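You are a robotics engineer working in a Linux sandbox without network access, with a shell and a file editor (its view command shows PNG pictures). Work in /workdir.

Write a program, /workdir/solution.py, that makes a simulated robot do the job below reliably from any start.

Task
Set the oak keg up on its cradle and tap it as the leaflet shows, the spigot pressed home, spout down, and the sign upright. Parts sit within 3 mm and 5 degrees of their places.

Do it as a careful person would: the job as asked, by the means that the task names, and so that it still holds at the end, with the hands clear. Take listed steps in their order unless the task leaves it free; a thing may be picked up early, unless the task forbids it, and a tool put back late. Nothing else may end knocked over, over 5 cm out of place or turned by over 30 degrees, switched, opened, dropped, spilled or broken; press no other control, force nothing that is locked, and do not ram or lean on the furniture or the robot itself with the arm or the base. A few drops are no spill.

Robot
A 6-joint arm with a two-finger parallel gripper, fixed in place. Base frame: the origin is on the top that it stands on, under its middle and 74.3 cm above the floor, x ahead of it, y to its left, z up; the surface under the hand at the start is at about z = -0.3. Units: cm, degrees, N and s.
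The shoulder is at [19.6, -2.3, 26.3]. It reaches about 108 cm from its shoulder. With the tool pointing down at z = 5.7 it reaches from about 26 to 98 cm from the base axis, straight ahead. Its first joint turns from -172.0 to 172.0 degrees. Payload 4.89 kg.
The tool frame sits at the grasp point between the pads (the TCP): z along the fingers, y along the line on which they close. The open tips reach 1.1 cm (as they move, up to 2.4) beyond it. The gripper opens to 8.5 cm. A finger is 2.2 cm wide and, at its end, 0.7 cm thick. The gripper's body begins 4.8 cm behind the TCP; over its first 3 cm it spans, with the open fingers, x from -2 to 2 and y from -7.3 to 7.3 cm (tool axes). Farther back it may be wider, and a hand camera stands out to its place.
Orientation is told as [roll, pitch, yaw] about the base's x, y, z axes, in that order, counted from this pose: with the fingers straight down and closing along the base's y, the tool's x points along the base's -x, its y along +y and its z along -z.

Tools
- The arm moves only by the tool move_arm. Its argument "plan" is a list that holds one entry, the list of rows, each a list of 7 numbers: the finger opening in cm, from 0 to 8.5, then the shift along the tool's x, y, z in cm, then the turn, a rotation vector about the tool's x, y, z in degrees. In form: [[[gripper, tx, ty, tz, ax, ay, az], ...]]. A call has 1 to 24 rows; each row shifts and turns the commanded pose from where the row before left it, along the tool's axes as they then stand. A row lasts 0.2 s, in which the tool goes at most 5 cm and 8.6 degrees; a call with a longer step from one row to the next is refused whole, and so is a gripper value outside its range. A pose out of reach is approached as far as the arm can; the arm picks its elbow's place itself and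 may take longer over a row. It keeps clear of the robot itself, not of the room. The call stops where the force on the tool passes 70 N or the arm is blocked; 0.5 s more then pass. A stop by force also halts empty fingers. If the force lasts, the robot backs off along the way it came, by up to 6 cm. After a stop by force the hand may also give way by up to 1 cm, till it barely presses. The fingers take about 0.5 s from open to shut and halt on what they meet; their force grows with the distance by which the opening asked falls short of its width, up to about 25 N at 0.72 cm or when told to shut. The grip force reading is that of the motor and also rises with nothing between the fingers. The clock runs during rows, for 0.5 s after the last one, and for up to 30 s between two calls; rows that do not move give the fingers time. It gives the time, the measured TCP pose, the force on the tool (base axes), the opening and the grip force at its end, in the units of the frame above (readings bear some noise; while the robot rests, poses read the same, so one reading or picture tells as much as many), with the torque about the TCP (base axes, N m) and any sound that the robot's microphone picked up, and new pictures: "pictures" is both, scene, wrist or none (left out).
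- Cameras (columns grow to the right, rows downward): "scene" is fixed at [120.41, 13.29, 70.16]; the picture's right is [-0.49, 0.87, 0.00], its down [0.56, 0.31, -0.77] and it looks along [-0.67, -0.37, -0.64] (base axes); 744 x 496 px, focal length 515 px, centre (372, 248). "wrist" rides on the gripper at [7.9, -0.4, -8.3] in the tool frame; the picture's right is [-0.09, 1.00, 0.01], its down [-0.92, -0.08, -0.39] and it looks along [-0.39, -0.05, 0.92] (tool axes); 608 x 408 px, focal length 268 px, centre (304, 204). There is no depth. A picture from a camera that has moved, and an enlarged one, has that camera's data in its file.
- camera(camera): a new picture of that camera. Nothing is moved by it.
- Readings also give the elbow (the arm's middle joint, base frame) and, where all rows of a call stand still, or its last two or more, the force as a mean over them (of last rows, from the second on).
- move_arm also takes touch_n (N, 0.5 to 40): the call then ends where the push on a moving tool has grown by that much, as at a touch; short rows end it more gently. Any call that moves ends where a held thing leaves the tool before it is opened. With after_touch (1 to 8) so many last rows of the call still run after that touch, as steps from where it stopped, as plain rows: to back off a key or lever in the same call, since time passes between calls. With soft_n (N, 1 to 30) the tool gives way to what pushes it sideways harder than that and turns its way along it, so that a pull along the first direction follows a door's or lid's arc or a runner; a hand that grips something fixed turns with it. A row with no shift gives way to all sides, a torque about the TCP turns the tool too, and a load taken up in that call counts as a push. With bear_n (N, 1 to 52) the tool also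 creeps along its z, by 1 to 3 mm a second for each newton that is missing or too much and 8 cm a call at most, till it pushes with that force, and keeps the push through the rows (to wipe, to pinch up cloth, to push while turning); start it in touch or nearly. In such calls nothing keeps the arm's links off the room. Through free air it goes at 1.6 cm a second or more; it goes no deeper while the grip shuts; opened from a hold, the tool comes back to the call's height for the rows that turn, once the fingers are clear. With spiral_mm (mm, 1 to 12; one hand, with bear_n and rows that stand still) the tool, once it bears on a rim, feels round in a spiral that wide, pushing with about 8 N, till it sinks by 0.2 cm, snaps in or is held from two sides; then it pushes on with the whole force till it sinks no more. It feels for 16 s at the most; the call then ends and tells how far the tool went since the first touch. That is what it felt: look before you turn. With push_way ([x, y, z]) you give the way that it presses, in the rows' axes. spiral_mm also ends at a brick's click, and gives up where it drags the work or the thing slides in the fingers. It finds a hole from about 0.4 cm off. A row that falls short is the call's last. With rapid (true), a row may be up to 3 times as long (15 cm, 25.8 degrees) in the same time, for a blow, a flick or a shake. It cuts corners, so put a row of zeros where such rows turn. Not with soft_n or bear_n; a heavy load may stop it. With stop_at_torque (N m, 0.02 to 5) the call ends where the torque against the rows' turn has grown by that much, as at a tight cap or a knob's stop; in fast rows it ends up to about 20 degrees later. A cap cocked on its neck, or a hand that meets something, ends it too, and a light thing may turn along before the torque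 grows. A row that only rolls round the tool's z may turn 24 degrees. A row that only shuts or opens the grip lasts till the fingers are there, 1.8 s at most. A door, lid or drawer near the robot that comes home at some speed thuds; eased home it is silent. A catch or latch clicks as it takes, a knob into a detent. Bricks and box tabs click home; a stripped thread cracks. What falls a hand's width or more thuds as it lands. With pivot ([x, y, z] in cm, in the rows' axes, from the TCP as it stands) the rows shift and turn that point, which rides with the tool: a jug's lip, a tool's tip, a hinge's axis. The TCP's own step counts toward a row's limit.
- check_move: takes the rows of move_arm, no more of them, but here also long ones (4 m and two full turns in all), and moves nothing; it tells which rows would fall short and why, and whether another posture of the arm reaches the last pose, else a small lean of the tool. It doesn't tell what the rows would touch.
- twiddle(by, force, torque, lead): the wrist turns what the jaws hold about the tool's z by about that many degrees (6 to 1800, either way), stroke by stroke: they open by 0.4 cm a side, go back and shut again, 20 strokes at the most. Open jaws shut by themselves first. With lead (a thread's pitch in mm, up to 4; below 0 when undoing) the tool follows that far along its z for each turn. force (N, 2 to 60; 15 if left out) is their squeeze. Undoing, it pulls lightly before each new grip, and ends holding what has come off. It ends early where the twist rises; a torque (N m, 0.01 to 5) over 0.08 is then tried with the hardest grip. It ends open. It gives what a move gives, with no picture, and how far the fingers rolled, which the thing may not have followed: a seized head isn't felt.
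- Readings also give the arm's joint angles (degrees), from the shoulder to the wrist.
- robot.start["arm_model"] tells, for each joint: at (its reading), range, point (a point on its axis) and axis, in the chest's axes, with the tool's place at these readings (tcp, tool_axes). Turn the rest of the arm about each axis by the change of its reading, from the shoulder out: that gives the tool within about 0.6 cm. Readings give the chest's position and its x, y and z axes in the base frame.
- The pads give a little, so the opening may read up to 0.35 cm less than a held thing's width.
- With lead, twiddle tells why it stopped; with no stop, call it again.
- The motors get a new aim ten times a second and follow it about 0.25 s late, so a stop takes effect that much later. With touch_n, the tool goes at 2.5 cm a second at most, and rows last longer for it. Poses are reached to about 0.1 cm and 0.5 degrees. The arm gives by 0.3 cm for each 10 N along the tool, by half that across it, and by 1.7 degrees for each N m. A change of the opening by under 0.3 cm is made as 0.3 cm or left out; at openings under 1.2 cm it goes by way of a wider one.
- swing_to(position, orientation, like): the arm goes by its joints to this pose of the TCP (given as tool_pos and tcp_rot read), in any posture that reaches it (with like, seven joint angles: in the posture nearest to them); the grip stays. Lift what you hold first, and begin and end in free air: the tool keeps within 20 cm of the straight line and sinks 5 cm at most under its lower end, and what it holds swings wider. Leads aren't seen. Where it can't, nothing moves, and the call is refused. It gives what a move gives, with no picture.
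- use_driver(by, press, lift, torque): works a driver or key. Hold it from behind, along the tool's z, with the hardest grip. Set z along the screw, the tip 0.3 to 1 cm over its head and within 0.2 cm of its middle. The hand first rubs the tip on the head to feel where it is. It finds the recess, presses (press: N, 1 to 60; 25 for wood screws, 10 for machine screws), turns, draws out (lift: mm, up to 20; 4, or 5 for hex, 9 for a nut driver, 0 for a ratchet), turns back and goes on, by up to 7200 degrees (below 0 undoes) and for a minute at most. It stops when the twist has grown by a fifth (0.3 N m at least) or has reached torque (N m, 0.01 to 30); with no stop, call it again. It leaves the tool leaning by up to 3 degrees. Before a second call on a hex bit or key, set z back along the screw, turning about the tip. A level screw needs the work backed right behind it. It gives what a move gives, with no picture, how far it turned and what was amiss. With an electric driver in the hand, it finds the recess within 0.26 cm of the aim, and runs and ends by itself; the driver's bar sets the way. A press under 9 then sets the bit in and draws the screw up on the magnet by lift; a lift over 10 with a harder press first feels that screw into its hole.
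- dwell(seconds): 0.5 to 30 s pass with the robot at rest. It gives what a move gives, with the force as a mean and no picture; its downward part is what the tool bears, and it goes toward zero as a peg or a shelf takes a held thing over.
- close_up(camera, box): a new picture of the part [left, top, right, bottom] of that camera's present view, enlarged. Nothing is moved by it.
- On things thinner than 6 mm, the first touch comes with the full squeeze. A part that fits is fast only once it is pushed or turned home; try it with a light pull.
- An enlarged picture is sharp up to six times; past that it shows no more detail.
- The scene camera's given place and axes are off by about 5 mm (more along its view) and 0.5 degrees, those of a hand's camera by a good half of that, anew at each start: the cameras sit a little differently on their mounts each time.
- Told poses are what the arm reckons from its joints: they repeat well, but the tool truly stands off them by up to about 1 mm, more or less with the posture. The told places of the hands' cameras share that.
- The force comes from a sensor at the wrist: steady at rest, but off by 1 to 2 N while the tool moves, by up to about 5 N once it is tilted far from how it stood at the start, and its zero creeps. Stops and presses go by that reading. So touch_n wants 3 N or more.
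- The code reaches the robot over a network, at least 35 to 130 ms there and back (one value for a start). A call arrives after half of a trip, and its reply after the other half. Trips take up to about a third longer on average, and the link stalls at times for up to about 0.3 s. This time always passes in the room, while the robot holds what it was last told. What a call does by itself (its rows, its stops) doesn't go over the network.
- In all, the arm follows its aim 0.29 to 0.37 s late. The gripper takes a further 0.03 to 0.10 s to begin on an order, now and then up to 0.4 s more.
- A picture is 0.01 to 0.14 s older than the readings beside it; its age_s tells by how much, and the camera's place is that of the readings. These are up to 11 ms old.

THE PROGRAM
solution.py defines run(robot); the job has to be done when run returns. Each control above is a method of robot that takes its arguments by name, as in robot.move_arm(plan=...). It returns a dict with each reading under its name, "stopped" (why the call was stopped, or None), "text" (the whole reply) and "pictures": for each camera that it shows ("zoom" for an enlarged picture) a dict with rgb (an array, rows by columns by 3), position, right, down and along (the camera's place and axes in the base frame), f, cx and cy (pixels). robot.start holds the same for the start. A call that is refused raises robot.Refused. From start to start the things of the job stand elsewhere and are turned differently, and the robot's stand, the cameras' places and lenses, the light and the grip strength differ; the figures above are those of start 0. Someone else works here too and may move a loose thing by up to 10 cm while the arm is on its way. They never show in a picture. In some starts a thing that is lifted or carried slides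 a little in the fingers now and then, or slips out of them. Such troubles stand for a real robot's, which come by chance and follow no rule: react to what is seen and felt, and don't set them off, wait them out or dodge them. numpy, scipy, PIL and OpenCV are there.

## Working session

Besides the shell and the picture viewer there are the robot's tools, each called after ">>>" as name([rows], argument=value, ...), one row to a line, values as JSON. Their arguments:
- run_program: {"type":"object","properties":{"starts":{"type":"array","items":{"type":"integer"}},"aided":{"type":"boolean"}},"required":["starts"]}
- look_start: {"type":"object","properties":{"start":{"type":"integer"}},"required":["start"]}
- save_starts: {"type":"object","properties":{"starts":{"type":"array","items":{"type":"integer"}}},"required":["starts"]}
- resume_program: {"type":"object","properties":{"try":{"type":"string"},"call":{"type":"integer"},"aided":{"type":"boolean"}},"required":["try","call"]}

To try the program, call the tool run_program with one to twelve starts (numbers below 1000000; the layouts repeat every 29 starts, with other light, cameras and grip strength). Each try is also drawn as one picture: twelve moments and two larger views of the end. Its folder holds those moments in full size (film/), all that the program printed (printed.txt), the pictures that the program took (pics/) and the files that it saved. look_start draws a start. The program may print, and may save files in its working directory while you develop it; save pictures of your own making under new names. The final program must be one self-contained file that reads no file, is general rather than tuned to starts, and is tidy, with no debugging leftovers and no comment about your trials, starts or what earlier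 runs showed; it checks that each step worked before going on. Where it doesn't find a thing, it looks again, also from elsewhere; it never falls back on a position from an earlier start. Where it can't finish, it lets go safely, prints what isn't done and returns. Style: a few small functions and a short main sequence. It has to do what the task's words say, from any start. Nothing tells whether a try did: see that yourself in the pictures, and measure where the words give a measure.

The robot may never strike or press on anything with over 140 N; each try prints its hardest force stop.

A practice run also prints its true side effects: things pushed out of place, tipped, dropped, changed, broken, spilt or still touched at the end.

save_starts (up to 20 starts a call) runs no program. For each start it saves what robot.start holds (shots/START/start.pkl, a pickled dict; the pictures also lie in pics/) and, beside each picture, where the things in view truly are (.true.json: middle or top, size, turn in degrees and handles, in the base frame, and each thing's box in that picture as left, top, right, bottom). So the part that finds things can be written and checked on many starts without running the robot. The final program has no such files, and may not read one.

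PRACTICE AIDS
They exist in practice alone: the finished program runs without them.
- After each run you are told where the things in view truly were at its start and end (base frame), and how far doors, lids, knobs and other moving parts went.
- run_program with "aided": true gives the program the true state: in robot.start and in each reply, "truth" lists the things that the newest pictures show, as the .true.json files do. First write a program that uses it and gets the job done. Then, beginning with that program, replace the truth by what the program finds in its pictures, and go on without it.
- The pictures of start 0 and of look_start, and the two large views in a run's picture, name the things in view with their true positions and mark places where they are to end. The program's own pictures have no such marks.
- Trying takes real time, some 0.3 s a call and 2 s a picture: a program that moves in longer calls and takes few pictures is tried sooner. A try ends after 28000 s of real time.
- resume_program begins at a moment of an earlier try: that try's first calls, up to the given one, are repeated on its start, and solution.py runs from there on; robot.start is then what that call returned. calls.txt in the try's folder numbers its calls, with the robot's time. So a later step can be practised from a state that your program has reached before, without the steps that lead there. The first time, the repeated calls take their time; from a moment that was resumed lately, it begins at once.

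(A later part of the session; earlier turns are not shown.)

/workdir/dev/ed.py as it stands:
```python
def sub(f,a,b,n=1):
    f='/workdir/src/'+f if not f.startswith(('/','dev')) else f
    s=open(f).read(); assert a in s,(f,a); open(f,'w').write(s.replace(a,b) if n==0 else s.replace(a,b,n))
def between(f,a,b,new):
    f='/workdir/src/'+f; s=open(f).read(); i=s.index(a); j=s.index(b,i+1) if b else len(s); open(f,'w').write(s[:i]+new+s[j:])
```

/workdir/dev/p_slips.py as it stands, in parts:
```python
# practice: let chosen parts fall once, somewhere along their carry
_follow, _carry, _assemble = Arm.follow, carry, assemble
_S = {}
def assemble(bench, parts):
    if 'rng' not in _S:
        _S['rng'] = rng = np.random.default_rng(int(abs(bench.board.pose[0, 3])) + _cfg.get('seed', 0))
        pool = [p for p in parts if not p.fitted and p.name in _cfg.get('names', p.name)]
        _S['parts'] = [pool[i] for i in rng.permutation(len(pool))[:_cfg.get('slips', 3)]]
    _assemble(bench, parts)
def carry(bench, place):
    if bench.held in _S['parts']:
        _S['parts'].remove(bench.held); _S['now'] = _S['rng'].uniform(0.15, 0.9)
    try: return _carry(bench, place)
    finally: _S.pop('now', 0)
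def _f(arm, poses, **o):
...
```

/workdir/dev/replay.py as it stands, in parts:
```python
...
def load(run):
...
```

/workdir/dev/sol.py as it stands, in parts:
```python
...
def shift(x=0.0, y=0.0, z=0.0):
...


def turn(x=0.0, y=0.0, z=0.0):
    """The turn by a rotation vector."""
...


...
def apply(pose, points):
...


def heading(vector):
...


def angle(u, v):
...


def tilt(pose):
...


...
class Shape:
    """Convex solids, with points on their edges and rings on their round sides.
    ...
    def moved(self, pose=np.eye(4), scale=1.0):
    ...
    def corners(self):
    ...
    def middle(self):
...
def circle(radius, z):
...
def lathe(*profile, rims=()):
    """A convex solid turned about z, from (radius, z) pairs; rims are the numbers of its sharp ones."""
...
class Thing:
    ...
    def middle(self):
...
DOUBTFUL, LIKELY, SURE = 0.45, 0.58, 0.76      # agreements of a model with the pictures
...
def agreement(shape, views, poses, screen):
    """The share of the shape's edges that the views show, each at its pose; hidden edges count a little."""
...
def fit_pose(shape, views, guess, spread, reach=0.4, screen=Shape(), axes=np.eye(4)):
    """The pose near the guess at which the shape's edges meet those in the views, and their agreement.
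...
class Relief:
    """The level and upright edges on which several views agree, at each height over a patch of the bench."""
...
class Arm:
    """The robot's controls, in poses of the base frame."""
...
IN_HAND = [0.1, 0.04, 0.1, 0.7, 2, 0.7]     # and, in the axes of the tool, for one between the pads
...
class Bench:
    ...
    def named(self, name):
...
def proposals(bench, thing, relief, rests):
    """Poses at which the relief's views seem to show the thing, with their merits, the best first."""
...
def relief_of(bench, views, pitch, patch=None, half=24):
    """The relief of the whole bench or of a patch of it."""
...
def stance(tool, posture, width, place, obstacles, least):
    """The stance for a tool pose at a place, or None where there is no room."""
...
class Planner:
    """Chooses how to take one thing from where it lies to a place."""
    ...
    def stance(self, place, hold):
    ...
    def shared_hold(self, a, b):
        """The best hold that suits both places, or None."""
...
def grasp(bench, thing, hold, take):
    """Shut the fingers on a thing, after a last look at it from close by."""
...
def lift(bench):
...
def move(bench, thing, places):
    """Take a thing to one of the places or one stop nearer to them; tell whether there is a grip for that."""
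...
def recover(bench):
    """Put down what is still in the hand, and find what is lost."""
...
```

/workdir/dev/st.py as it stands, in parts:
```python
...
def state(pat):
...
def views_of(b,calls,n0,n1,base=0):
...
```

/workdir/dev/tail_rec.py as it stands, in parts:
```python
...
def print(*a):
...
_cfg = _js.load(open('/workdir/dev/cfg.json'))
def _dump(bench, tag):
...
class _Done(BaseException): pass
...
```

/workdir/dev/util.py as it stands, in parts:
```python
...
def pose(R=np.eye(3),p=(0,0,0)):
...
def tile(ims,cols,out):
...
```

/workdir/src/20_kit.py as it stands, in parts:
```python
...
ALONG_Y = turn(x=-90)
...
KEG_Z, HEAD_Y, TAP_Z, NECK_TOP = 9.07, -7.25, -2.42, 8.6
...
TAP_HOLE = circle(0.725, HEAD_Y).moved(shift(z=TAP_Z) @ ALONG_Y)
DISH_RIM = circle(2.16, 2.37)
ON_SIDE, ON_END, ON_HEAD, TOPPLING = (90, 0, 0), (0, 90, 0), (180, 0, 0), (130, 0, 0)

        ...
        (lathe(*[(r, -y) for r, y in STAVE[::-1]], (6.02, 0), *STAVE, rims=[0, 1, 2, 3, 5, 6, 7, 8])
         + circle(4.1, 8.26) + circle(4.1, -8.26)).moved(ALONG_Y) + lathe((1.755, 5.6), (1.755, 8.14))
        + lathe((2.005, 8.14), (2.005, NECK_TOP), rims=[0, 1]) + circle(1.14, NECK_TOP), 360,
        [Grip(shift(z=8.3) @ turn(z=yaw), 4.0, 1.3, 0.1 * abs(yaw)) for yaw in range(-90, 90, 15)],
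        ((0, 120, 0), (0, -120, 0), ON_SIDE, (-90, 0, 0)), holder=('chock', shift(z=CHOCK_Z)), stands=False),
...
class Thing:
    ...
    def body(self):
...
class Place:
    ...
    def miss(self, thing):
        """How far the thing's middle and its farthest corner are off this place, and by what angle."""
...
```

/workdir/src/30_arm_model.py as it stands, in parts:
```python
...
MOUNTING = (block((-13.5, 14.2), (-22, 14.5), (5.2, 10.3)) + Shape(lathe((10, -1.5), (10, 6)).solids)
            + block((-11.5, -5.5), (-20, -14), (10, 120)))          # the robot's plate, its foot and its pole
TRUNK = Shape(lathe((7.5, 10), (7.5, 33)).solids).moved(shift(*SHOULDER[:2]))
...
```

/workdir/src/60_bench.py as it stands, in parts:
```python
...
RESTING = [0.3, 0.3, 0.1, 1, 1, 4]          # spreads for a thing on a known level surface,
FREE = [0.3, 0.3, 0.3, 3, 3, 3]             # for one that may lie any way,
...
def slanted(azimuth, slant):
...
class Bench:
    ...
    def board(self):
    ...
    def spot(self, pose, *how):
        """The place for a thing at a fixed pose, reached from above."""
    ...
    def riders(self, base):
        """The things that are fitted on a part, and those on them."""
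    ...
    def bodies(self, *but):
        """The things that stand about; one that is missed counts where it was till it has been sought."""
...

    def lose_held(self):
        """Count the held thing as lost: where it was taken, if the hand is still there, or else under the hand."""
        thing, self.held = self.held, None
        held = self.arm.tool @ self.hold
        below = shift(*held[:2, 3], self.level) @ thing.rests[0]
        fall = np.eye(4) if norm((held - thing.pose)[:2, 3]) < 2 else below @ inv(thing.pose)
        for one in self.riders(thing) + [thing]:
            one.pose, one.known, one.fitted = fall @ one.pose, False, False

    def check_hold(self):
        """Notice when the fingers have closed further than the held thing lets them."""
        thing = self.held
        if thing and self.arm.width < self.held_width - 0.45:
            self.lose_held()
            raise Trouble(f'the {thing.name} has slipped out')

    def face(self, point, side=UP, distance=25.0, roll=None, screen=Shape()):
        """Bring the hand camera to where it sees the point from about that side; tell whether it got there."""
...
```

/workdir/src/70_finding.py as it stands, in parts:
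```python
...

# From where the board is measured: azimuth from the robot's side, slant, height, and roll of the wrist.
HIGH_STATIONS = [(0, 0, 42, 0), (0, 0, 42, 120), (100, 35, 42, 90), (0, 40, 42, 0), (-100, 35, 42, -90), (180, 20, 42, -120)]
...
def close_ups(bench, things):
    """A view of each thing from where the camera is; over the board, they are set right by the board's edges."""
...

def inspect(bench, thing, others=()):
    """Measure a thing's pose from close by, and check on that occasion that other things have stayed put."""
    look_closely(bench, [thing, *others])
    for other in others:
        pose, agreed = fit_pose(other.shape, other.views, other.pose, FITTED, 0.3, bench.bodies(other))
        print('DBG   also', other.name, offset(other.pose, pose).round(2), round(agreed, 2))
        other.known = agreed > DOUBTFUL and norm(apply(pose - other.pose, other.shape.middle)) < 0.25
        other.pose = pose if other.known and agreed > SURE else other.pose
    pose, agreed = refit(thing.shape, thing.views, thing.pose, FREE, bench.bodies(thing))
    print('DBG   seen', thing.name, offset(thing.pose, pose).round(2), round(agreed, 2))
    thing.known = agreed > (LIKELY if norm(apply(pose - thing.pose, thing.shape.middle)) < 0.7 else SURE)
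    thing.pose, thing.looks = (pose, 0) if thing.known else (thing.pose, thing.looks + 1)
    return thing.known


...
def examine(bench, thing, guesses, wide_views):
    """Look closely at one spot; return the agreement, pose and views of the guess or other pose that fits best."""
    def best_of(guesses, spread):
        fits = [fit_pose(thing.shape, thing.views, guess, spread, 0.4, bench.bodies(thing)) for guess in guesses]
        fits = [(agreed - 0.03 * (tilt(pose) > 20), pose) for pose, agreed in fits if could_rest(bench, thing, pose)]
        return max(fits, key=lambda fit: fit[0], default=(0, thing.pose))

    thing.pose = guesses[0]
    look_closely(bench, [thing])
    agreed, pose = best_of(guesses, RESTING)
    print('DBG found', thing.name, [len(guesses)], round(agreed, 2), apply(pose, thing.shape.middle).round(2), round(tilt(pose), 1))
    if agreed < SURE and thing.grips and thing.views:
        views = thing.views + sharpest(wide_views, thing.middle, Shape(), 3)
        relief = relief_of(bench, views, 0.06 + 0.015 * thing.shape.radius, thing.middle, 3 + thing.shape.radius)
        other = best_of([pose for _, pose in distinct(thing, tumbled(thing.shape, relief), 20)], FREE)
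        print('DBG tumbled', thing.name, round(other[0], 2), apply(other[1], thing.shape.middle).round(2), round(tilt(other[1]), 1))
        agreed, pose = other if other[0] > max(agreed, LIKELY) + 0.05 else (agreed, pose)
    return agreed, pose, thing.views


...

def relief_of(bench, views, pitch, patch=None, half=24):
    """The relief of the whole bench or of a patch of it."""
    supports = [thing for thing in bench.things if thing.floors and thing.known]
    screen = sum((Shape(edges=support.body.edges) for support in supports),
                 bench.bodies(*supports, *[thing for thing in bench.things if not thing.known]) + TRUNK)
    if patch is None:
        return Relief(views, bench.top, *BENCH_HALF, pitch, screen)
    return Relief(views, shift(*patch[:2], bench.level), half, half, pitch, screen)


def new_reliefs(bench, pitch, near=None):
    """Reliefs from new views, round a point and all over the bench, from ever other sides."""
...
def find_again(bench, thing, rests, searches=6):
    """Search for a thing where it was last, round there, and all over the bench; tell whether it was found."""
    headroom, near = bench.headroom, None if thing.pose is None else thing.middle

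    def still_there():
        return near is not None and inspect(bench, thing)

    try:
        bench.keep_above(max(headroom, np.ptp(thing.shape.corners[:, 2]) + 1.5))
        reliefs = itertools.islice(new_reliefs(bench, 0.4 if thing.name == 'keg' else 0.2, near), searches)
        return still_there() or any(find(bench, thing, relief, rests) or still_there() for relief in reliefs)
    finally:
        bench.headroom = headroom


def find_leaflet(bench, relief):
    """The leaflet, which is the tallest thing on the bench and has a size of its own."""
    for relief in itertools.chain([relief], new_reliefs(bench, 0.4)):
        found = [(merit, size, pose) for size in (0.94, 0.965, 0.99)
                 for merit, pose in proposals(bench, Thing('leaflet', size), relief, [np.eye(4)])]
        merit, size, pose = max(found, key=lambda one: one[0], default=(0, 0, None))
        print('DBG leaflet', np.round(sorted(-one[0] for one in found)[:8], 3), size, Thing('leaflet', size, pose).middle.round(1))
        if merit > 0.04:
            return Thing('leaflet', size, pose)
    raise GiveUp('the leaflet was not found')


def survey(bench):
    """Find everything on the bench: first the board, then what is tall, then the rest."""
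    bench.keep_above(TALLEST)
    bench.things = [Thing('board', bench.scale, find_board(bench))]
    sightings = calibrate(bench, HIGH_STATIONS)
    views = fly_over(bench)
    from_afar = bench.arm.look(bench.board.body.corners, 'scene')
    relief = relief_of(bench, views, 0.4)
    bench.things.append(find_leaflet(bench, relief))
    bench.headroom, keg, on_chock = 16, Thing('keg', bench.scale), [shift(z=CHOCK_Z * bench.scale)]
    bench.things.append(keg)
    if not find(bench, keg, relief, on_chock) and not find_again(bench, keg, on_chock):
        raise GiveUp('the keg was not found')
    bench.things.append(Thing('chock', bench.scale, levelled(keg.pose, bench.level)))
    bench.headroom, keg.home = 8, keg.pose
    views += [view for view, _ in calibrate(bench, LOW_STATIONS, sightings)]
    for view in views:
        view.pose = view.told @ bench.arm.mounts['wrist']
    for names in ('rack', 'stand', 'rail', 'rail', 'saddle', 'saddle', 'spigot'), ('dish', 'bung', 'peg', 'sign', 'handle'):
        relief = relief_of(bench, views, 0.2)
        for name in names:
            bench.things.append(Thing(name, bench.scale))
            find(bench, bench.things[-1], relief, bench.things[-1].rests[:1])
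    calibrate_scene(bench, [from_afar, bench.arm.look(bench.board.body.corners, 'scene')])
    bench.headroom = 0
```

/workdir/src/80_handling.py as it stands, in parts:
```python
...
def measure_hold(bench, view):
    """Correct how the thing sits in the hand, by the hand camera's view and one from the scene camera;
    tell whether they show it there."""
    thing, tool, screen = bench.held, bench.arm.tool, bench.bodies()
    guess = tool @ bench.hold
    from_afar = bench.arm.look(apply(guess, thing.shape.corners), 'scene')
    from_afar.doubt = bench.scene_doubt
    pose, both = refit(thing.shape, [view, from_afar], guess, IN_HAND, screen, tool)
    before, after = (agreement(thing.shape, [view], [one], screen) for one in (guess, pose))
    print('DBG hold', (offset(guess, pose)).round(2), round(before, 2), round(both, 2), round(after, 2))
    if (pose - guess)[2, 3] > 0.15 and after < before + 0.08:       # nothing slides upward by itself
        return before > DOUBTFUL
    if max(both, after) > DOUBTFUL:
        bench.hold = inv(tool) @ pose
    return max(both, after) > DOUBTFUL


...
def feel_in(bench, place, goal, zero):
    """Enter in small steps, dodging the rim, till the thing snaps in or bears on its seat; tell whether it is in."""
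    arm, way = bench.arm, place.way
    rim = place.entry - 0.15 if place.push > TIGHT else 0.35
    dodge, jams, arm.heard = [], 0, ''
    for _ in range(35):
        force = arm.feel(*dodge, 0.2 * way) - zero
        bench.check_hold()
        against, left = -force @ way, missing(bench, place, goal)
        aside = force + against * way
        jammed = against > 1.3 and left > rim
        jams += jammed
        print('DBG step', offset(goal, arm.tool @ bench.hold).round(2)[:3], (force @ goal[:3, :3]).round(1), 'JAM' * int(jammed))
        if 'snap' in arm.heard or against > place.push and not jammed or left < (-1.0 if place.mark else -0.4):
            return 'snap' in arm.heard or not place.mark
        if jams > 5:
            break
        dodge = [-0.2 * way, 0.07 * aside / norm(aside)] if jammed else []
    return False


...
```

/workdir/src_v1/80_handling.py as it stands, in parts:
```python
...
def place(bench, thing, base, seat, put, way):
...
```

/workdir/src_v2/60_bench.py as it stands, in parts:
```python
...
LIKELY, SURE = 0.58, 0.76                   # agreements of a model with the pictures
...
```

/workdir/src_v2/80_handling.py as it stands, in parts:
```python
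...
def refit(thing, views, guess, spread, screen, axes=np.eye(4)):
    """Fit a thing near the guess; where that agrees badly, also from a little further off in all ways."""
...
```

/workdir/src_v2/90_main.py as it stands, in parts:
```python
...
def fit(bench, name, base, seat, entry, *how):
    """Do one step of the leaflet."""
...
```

```bash
cd /workdir && cat > dev/jams.py <<'E'
import glob,re,sys
for f in sorted(glob.glob(f'/workdir/runs/{sys.argv[1]}*/log.txt')):
    part=None; seq=[]; out=[]
    def flush(tag=''):
        global seq
        if seq:
            J=[s for s in seq if s[2]]
            out.append(f"{part[:3]}:"+(' '.join(f"({s[0][0]:.2f},{s[0][1]:.2f},{s[0][2]:.2f}|{s[1][0]:.1f},{s[1][1]:.1f},{s[1][2]:.1f})" for s in J[:3])+f' n{len(J)} end({seq[-1][0][0]:.2f},{seq[-1][0][1]:.2f})' if J else 'ok')+tag)
        seq=[]
    for l in open(f):
        if '====' in l: flush(); part=l.split('====')[1].split()[0]
        elif 'DBG step' in l:
            a=re.findall(r'\[([^\]]*)\]',l); seq.append((list(map(float,a[1].split())),list(map(float,a[2].split())),'JAM' in l))
        elif 'did not go in' in l: flush(' FAIL')
    flush()
    if out: print(f.split('/')[-2],' '.join(out))
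E
python3 dev/jams.py 0[23]
```

```text
020_start0 spi:ok han:(-0.06,0.01,1.41|1.3,0.1,2.4) n1 end(0.01,0.09) bun:ok peg:ok
021_start1 spi:ok han:(-0.01,0.02,1.54|0.2,1.1,2.7) n1 end(-0.01,0.10) bun:ok peg:ok
021_start10 spi:ok han:ok bun:ok peg:(-0.05,0.02,1.37|0.6,0.2,4.0) n1 end(-0.03,0.02)
021_start2 spi:ok han:ok bun:ok peg:ok
021_start8 spi:ok
022_start3 spi:ok han:(-0.00,0.08,1.29|-0.3,0.6,1.3) n1 end(-0.03,0.21)
022_start6 spi:ok
022_start8 spi:ok han:ok bun:ok peg:ok
022_start9 spi:ok han:(-0.05,0.02,1.65|0.1,-0.6,1.4) n1 end(0.01,-0.06) bun:ok peg:(0.05,-0.07,1.37|-0.5,-0.5,3.5) (-0.01,-0.09,1.34|1.5,0.4,3.7) n2 end(0.10,0.06)
030_start14 spi:ok han:ok bun:ok peg:ok
030_start18 spi:ok
030_start3 spi:ok han:ok bun:ok peg:ok
031_start18 han:(0.01,-0.00,1.54|-0.4,-1.2,2.3) (0.00,-0.04,1.53|-0.2,-1.2,2.1) (-0.04,-0.10,1.56|-0.1,-0.8,1.9) n6 end(-0.10,-0.28) FAIL han:ok han:(0.04,0.02,1.53|-0.2,1.0,2.9) (0.04,0.06,1.52|-0.2,0.9,2.5) n2 end(0.05,0.08) bun:ok peg:ok
```

```bash
cd /workdir && cat > tmp/e.py <<'E'
from ed import *
sub('80_handling.py',"""        dodge = [-0.2 * way, 0.07 * aside / norm(aside)] if jammed else []
""","""        to_goal = (goal - arm.tool @ bench.hold)[:3, 3] - left * way
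        dodge = [-0.2 * way, 2 * to_goal if jams == 3 else 0.07 * aside / norm(aside)] if jammed else []
""")
sub('80_handling.py','''    """Enter in small steps, dodging the rim, till the thing snaps in or bears on its seat; tell whether it is in."""
''','''    """Enter in small steps till the thing snaps in or bears on its seat; tell whether it is in.
    On the rim it gives way to the sideward push, or else tries the other side."""
''')
sub('80_handling.py',"""    pose, both = refit(thing.shape, [view, from_afar], guess, IN_HAND, screen, tool)
    before, after = (agreement(thing.shape, [view], [one], screen) for one in (guess, pose))
""","""    near = fit_pose(thing.shape, [view, from_afar], guess, IN_HAND, 0.35, screen, tool)
    far = refit(thing.shape, [view, from_afar], guess, IN_HAND, screen, tool)
    before, *afters = (agreement(thing.shape, [view], [one], screen) for one in (guess, near[0], far[0]))
    (pose, both), after = max(zip((near, far), afters), key=lambda fit: fit[1])
""")
sub('70_finding.py',"""        other.known = agreed > DOUBTFUL and norm(apply(pose - other.pose, other.shape.middle)) < 0.25
""","""        moved = norm(apply(pose - other.pose, other.shape.middle)) > 0.25 or angle(pose[:3, 2], other.pose[:3, 2]) > 4
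        other.known = agreed > DOUBTFUL and not moved
""")
E
./P tmp/e.py; ./build.sh; for a in "10 470 790" "7 343 660" "19 320 390"; do set -- $a; echo == $1; Q=1 ./P dev/calls.py 030_start$1 $2 $3 'oak keg' | awk 'NR<=7 || NR%8==0' | head -20; done; cat > tmp/k.py <<'E'
import util,cv2,glob
ims=[]
for s in (10,7,19):
    f=sorted(glob.glob(f'/workdir/runs/030_start{s}/film/*'))
    im=cv2.imread(f'/workdir/runs/030_start{s}/film.png')[600:,20:620,::-1]; ims.append(im.copy())
util.tile(ims,3,'/workdir/tmp/a.png')
E
./P tmp/k.py
```

```text
== 10
     470 small oak keg [40.2, 7.9, 7.3] yaw -41.0 tilt 91
     471 small oak keg [40.2, 8.0, 10.5] yaw -41.0 tilt 91
     475 small oak keg [59.8, -7.6, 19.5] yaw -41.0 tilt 90
     476 small oak keg [59.6, -7.8, 11.0] yaw -41.0 tilt 89
== 7
     343 small oak keg [74.1, -36.0, 10.0] yaw 175.0 tilt 91
     344 small oak keg [74.1, -36.0, 9.9] yaw 175.0 tilt 91
     347 small oak keg [59.8, -37.1, 16.7] yaw 175.0 tilt 91
     348 small oak keg [74.7, -39.3, 6.0] yaw -116.0 tilt 89
     349 small oak keg [74.8, -42.0, 5.6] yaw -112.0 tilt 78
== 19
     322 small oak keg [73.0, -35.3, 7.5] yaw 176.0 tilt 92
     323 small oak keg [73.0, -35.3, 10.7] yaw 176.0 tilt 92
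     327 small oak keg [54.0, -36.3, 22.5] yaw 176.0 tilt 91
     328 small oak keg [71.8, -31.8, 7.1] yaw 13.0 tilt 118
     329 small oak keg [63.5, -28.1, 6.5] yaw 179.0 tilt 91
     330 small oak keg [63.6, -28.2, 6.4] yaw -179.0 tilt 90
```

View /workdir/tmp/a.png

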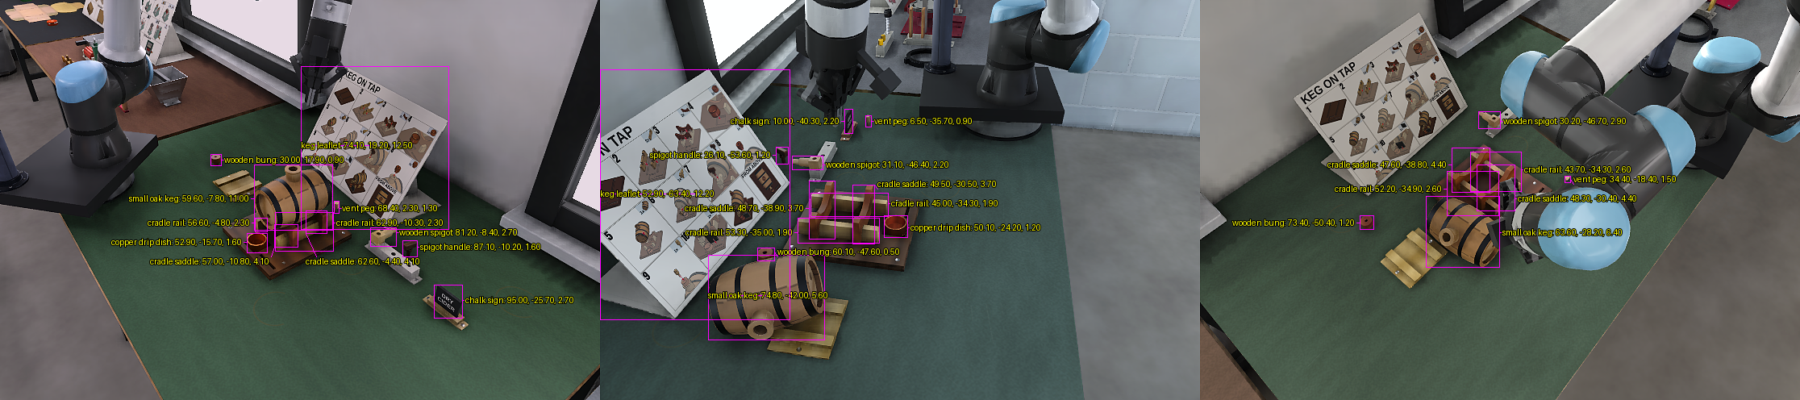

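```bash
cd /workdir && cat dev/bench_drops.py dev/mkdrops.py dev/p_drops.py; ls tmp/drops | wc -l; cat > tmp/k.py <<'E'
from st import *
import util,time
for run,sn,n0,n1,P in (('030_start10',558,486,502,[59.6,-7.8,11]),('030_start7',432,359,375,[74.8,-42,5.6]),('030_start19',387,339,355,[63.6,-28.2,6.4])):
    b=state(f'{run}/state_{sn}_keg.pkl'); k=b.named('keg')[0]; k.known=False; st,calls=load(run)
    V=views_of(b,calls,n0,n1); print(run,len(V),k.middle)
    for scr in (0,1):
        R=relief_of(b,V,0.4,k.middle) if scr else Relief(V,shift(*k.middle[:2],b.level),24,24,0.4,b.named('leaflet')[0].body+MOUNTING)
        t=time.time(); F=proposals(b,k,R,k.rests)
        print([(round(float(m),3),p[:3,3].round(1).tolist(),round(tilt(p))) for m,p in F[:3]],round(time.time()-t))
E
./P tmp/k.py
```

```text
# bench_drops.py [pattern]: rank of the true pose among the proposals
from st import *
import time,os
solved=pickle.load(open('/workdir/tmp/solved.pkl','rb')) if os.path.exists('/workdir/tmp/solved.pkl') else {}
def cases(pats):
    for f in sorted(sum([glob.glob(f'/workdir/tmp/drops/{p}*') for p in pats or ['']],[])):
        key=f.split('/')[-1][:-4]; b,i,V,p,t=U(open(f,'rb')).load()
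        for k,(j,pose) in solved.items():
            if k.split('_')[0]==key.split('_')[0] and int(k.split('_')[1])<int(key.split('_')[1]): o=b.things[j]; o.pose,o.known,o.sought=pose,True,False
        for o in b.things:
            if o.name!='leaflet': o.__dict__.update({k:v for k,v in Thing(o.name,b.scale).__dict__.items() if k not in o.__dict__ or k in('shape','grips','rests')})
        yield key,b,b.things[i],V,p,t
def right(th,pose,t):
    return norm(apply(pose,th.shape.middle)-t['centre'])<0.6 and (th.name=='spigot' or min(abs(tilt(pose)-t['tilt']),abs(180-tilt(pose)-t['tilt']) if th.name=='sign' else 99)<10)
if __name__=='__main__':
  out=[]
  for key,b,th,V,p,t in cases(sys.argv[1:]):
    t0=time.time(); F=proposals(b,th,relief_of(b,V,0.2,p),th.rests)
    k=next((k for k,(m,q) in enumerate(F) if right(th,q,t)),None)
    wrong=max([m for m,q in F if norm(apply(q,th.shape.middle)-t['centre'])>2],default=0)
    if k is not None and key not in solved: solved[key]=(b.things.index(th),F[k][1])
    out.append(f'{key[:10]} '+('MISS' if k is None else f'#{k} {F[k][0]:.2f}')+f'/{wrong:.2f} {time.time()-t0:.0f}s')
  print(' | '.join(out)); pickle.dump(solved,open('/workdir/tmp/solved.pkl','wb'))
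# mkdrops.py runs...: one small file per drop (bench, views, truth)
from st import *
import util,re
ims=[]
for run in sys.argv[1:]:
    st,calls=load(run)
    for l in open(f'/workdir/runs/{run}/log.txt'):
        if 'DROP' not in l: continue
        w=l.split()[3:]; name,i,n0,n1=w[0],int(w[1]),int(w[2]),int(w[3]); p=np.array(w[4:7],float)
        b=state(f'{run}/state_{n0}_drop*'); b.things=[t for t in b.things if t.name!='ghost']; V=views_of(b,calls,n0+1,n1)
        T=[t for n in range(n0+3,n1) for t in calls[n][2].get('truth') or [] if t['name'].endswith(name)]
        old=[t['centre'] for t in calls[n0-8][2].get('truth') or []]
        T=[t for t in T if all(norm(o.middle-t['centre'])>.7 for o in b.things if o.known and o.name==name) and all(norm(np.array(t['centre'])-c)>.5 for r,nm,c in globals().setdefault('done',[]) if r==run and nm==name)]
        if not T: print(run,name,'gone'); continue
        t=T[-1]; c=np.array(t['centre']); done.append((run,name,c)); key=f'{run[9:]}_{n0}_{name}'
        pickle.dump((b,i,V,p,t),open(f'/workdir/tmp/drops/{key}.pkl','wb'))
        v=(sharpest(V,c,Shape())+V)[0]; z=v.focal/norm(v.pose[:3,3]-c); h=max(b.things[i].shape.radius*1.2,4)
        im=cv2.resize(cv2.getRectSubPix(v.rgb,(int(2*z*h),)*2,tuple(v.project(c))),(150,150),interpolation=cv2.INTER_AREA); cv2.putText(im,f'{key[:10]} {t["tilt"]}',(2,12),0,.42,(255,255,0),1); ims.append(im)
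util.tile(ims,10,'/workdir/tmp/a.png')
# dataset of drops: fit k parts, drop the others near the board and photograph them
def assemble(bench, parts):
    rng = np.random.default_rng(int(abs(bench.board.pose[0, 3]) * 100)); arm = bench.arm
    k = int(rng.choice([0, 0, 1, 2, 3, 6]))
    for part in parts[:k]:
        for _ in range(3):
            try:
                recover(bench); _advance(bench, part); part.fitted = sits(part)
                if part.fitted: break
            except Trouble as t: print(t)
    for i, part in list(enumerate(parts))[k:]:
        if part.name == 'keg' or not part.known: continue
        try:
            pl = Planner(bench, part); hold = pl.shared_hold(pl.here, pl.here)
            if not hold: print('no hold', part.name); continue
            grasp(bench, part, hold, pl.stance(pl.here, hold)); lift(bench)
            arm.slide_to(shift(z=6) @ arm.aim)
            for _ in range(20):
                p = apply(bench.top, [rng.uniform(-16, 16), rng.uniform(-18, 14), rng.uniform(12, 22)])
                tool = shift(*p) @ turn(z=rng.uniform(-180, 180)) @ DOWN @ turn(*rng.normal(0, 10, 2))
                if leeway(joints_for(tool)).min() > 5 and bench.room()(joints_for(tool)) > 2 and bench.travel(tool): break
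            arm.set_opening(8.5)
        except Trouble as t:
            print(t)
            if 'slipped' not in str(t): continue
        bench.held = None; part.known = False; part.sought = True; p = arm.tool[:3, 3]
        arm.follow([arm.aim] * 10); bench.keep_above(8)
        for t in bench.things: t.views = []
        _dump(bench, f'drop{bench.things.index(part)}'); n0 = _rec.n
        look_around(bench, p, heading(-bench.top[:3, 1])); bench.headroom = 0
        print('DBG DROP', part.name, bench.things.index(part), n0, _rec.n, *p.round(1))
        T = arm.robot.camera(camera='wrist').get('truth') or []
        T = T if isinstance(T, list) else sum([v['things'] if isinstance(v, dict) else v for v in T.values()], [])
        T = [t for t in T if t['name'].endswith(part.name)]
        if T:
            c = min((np.array(t['centre']) for t in T), key=lambda c: norm((c - p)[:2]) + 50 * any(norm(o.middle - c) < .7 for o in bench.things if o.known))
            g = Thing('chock', 1.0, shift(*c[:2], c[2] - 1)); g.shape = block(*[(-part.shape.radius * .7, part.shape.radius * .7)] * 2, (0, 3)); g.name = 'ghost'; bench.things.append(g)
    raise _Done()
40
030_start10 8 [59.909 -7.593  6.572]
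[(0.207, [59.7, -7.8, 9.7], 142), (0.098, [59.7, -7.7, 9.8], 100), (0.008, [60.1, -7.6, 8.8], 93)] 9
[(0.009, [58.2, -9.4, 10.1], 95), (0.008, [57.6, -10.3, 7.8], 87), (0.007, [58.1, -9.9, 12.0], 87)] 9
030_start7 8 [ 56.196 -36.57    6.078]
[(0.202, [73.6, -42.3, 5.4], 152), (0.184, [73.6, -42.3, 5.4], 131), (0.022, [71.9, -42.8, 5.0], 144)] 9
[(0.027, [74.5, -42.9, 4.0], 153), (0.011, [73.9, -43.5, 4.6], 164), (0.008, [73.0, -39.4, 4.2], 13)] 9
030_start19 8 [ 61.712 -28.221   4.863]
[(0.219, [62.7, -28.2, 5.5], 179), (0.216, [62.7, -28.2, 5.5], 135), (0.162, [62.7, -28.2, 5.5], 120)] 8
[(0.223, [62.7, -28.2, 5.5], 178), (0.172, [62.7, -28.2, 5.5], 120), (0.154, [62.7, -28.2, 5.5], 120)] 8
```

```bash
cd /workdir && cat > tmp/e.py <<'E'
from ed import *
sub('20_kit.py',"DISH_RIM = circle(2.16, 2.37)\n","NECK = lathe((1.755, 5.6), (1.755, 8.14)) + lathe((2.005, 8.14), (2.005, NECK_TOP), rims=[0, 1]) + circle(1.14, NECK_TOP)\nDISH_RIM = circle(2.16, 2.37)\n")
sub('20_kit.py',""".moved(ALONG_Y) + lathe((1.755, 5.6), (1.755, 8.14))
        + lathe((2.005, 8.14), (2.005, NECK_TOP), rims=[0, 1]) + circle(1.14, NECK_TOP), 360,
""",""".moved(ALONG_Y) + NECK, 360,
""")
between('60_bench.py',"    def lose_held","    def check_hold",'''    def lose_held(self):
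        """Count the held thing as lost under the hand: where it was taken, in its place, or on the bench."""
        thing, self.held = self.held, None
        held = self.arm.tool @ self.hold
        under = [pose for pose in (thing.pose, thing.place.goal) if norm((held - pose)[:2, 3]) < 2]
        fall = (under + [shift(*held[:2, 3], self.level) @ thing.rests[0]])[0] @ inv(thing.pose)
        for one in self.riders(thing) + [thing]:
            one.pose, one.known, one.fitted = fall @ one.pose, False, False

''')
sub('70_finding.py','''def inspect(bench, thing, others=()):''','''def find_neck(bench, keg):
    """The keg's pose, rolled about its axis to where its neck shows, from its sides if need be."""
    neck, screen = NECK.moved(scale=bench.scale) + Shape(keg.shape.solids[:1]), bench.bodies(keg)
    pose, agreed = refit(keg.shape, keg.views, keg.pose, FREE, screen)

    def rolled(roll):
        return fit_pose(neck, keg.views, pose @ turn(y=roll), [0.1, 0.05, 0.05, 0.2, 3, 0.2], 0.4, screen, pose @ turn(y=roll))

    print('DBG   neck', round(agreed, 2), round(rolled(0)[1], 2))
    if agreed < DOUBTFUL or rolled(0)[1] > LIKELY:
        return pose
    for side in 90, -90:
        if bench.face(pose[:3, 3], slanted(heading(pose[:3, 1]) + side, 55), 34):
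            keg.views += close_ups(bench, [keg])
    print('DBG   necks', [(roll, round(float(rolled(roll)[1]), 2)) for roll in range(0, 360, 5) if rolled(roll)[1] > 0.3])
    return max(map(rolled, range(0, 360, 5)), key=lambda fit: fit[1])[0]


def inspect(bench, thing, others=()):''')
sub('70_finding.py',"""    pose, agreed = refit(thing.shape, thing.views, thing.pose, FREE, bench.bodies(thing))
""","""    guess = find_neck(bench, thing) if thing.name == 'keg' else thing.pose
    pose, agreed = refit(thing.shape, thing.views, guess, FREE, bench.bodies(thing))
""")
sub('70_finding.py',"""    agreed, pose = best_of(guesses, RESTING)
""","""    agreed, pose = best_of([find_neck(bench, thing)] if thing.name == 'keg' else guesses, RESTING)
""")
between('70_finding.py',"def relief_of","    if patch is None",'''def relief_of(bench, views, pitch, patch=None, half=24):
    """The relief of the bench or of a patch of it, with what is known blanked; the keg may be in front of anything low."""
    known = [thing for thing in bench.things if thing.known and (pitch < COARSE or thing.name == 'leaflet')]
    screen = sum((Shape(edges=thing.body.edges) if thing.floors else thing.body for thing in known), MOUNTING + TRUNK)
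''')
sub('70_finding.py',"0.4 if thing.name == 'keg' else 0.2","COARSE if thing.name == 'keg' else FINE")
sub('70_finding.py',"new_reliefs(bench, 0.4)","new_reliefs(bench, COARSE)")
sub('70_finding.py',"relief_of(bench, views, 0.4)","relief_of(bench, views, COARSE)")
sub('70_finding.py',"relief_of(bench, views, 0.2)","relief_of(bench, views, FINE)")
sub('70_finding.py',"# From where the board is measured","COARSE, FINE = 0.4, 0.2         # the pitches of reliefs for large and for small things\n\n# From where the board is measured")
sub('70_finding.py',"np.ptp(thing.shape.corners[:, 2]) + 1.5","np.ptp(thing.shape.corners[:, 2]) + 4")
E
./P tmp/e.py; ./build.sh
cat > dev/p_kegs.py <<'E'
# practice: drop the keg again and again on its way from the chock to the board, and bring it back to the chock
_follow = Arm.follow
def assemble(bench, parts):
    rng = np.random.default_rng(int(abs(bench.board.pose[0, 3])) + _cfg.get('seed', 0)); arm = bench.arm; keg = parts[5]
    _assemble(bench, parts[:5])
    home = bench.spot(keg.home, 1.6, 6)
    for k in range(_cfg.get('drops', 4)):
        try:
            pl = Planner(bench, keg); hold = pl.shared_hold(pl.here, keg.place)
            grasp(bench, keg, hold, pl.stance(pl.here, hold)); lift(bench)
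            _S['rng'] = rng; _S['parts'] = [keg]; carry(bench, keg.place)
        except Trouble as t: print('DBG ==== drop', t)
        for _ in range(4):
            try:
                recover(bench)
                for t in bench.things: t.views = []
                _dump(bench, 'keg')
                if not keg.known: print('LOST'); raise _Done()
                print('DBG ==== keg', keg.pose[:3, 3].round(1), round(tilt(keg.pose)))
                if home.miss(keg)[1] < 0.7: break
                if not move(bench, keg, [home]): print('NO GRIP'); raise _Done()
            except Trouble as t: print(t)
    raise _Done()
E
(cat dev/p_slips.py; cat dev/p_kegs.py) > tmp/p_k.py; echo '{"most":1700,"patch":"/workdir/tmp/p_k.py"}' > dev/cfg.json
```

```text
(no output)
```

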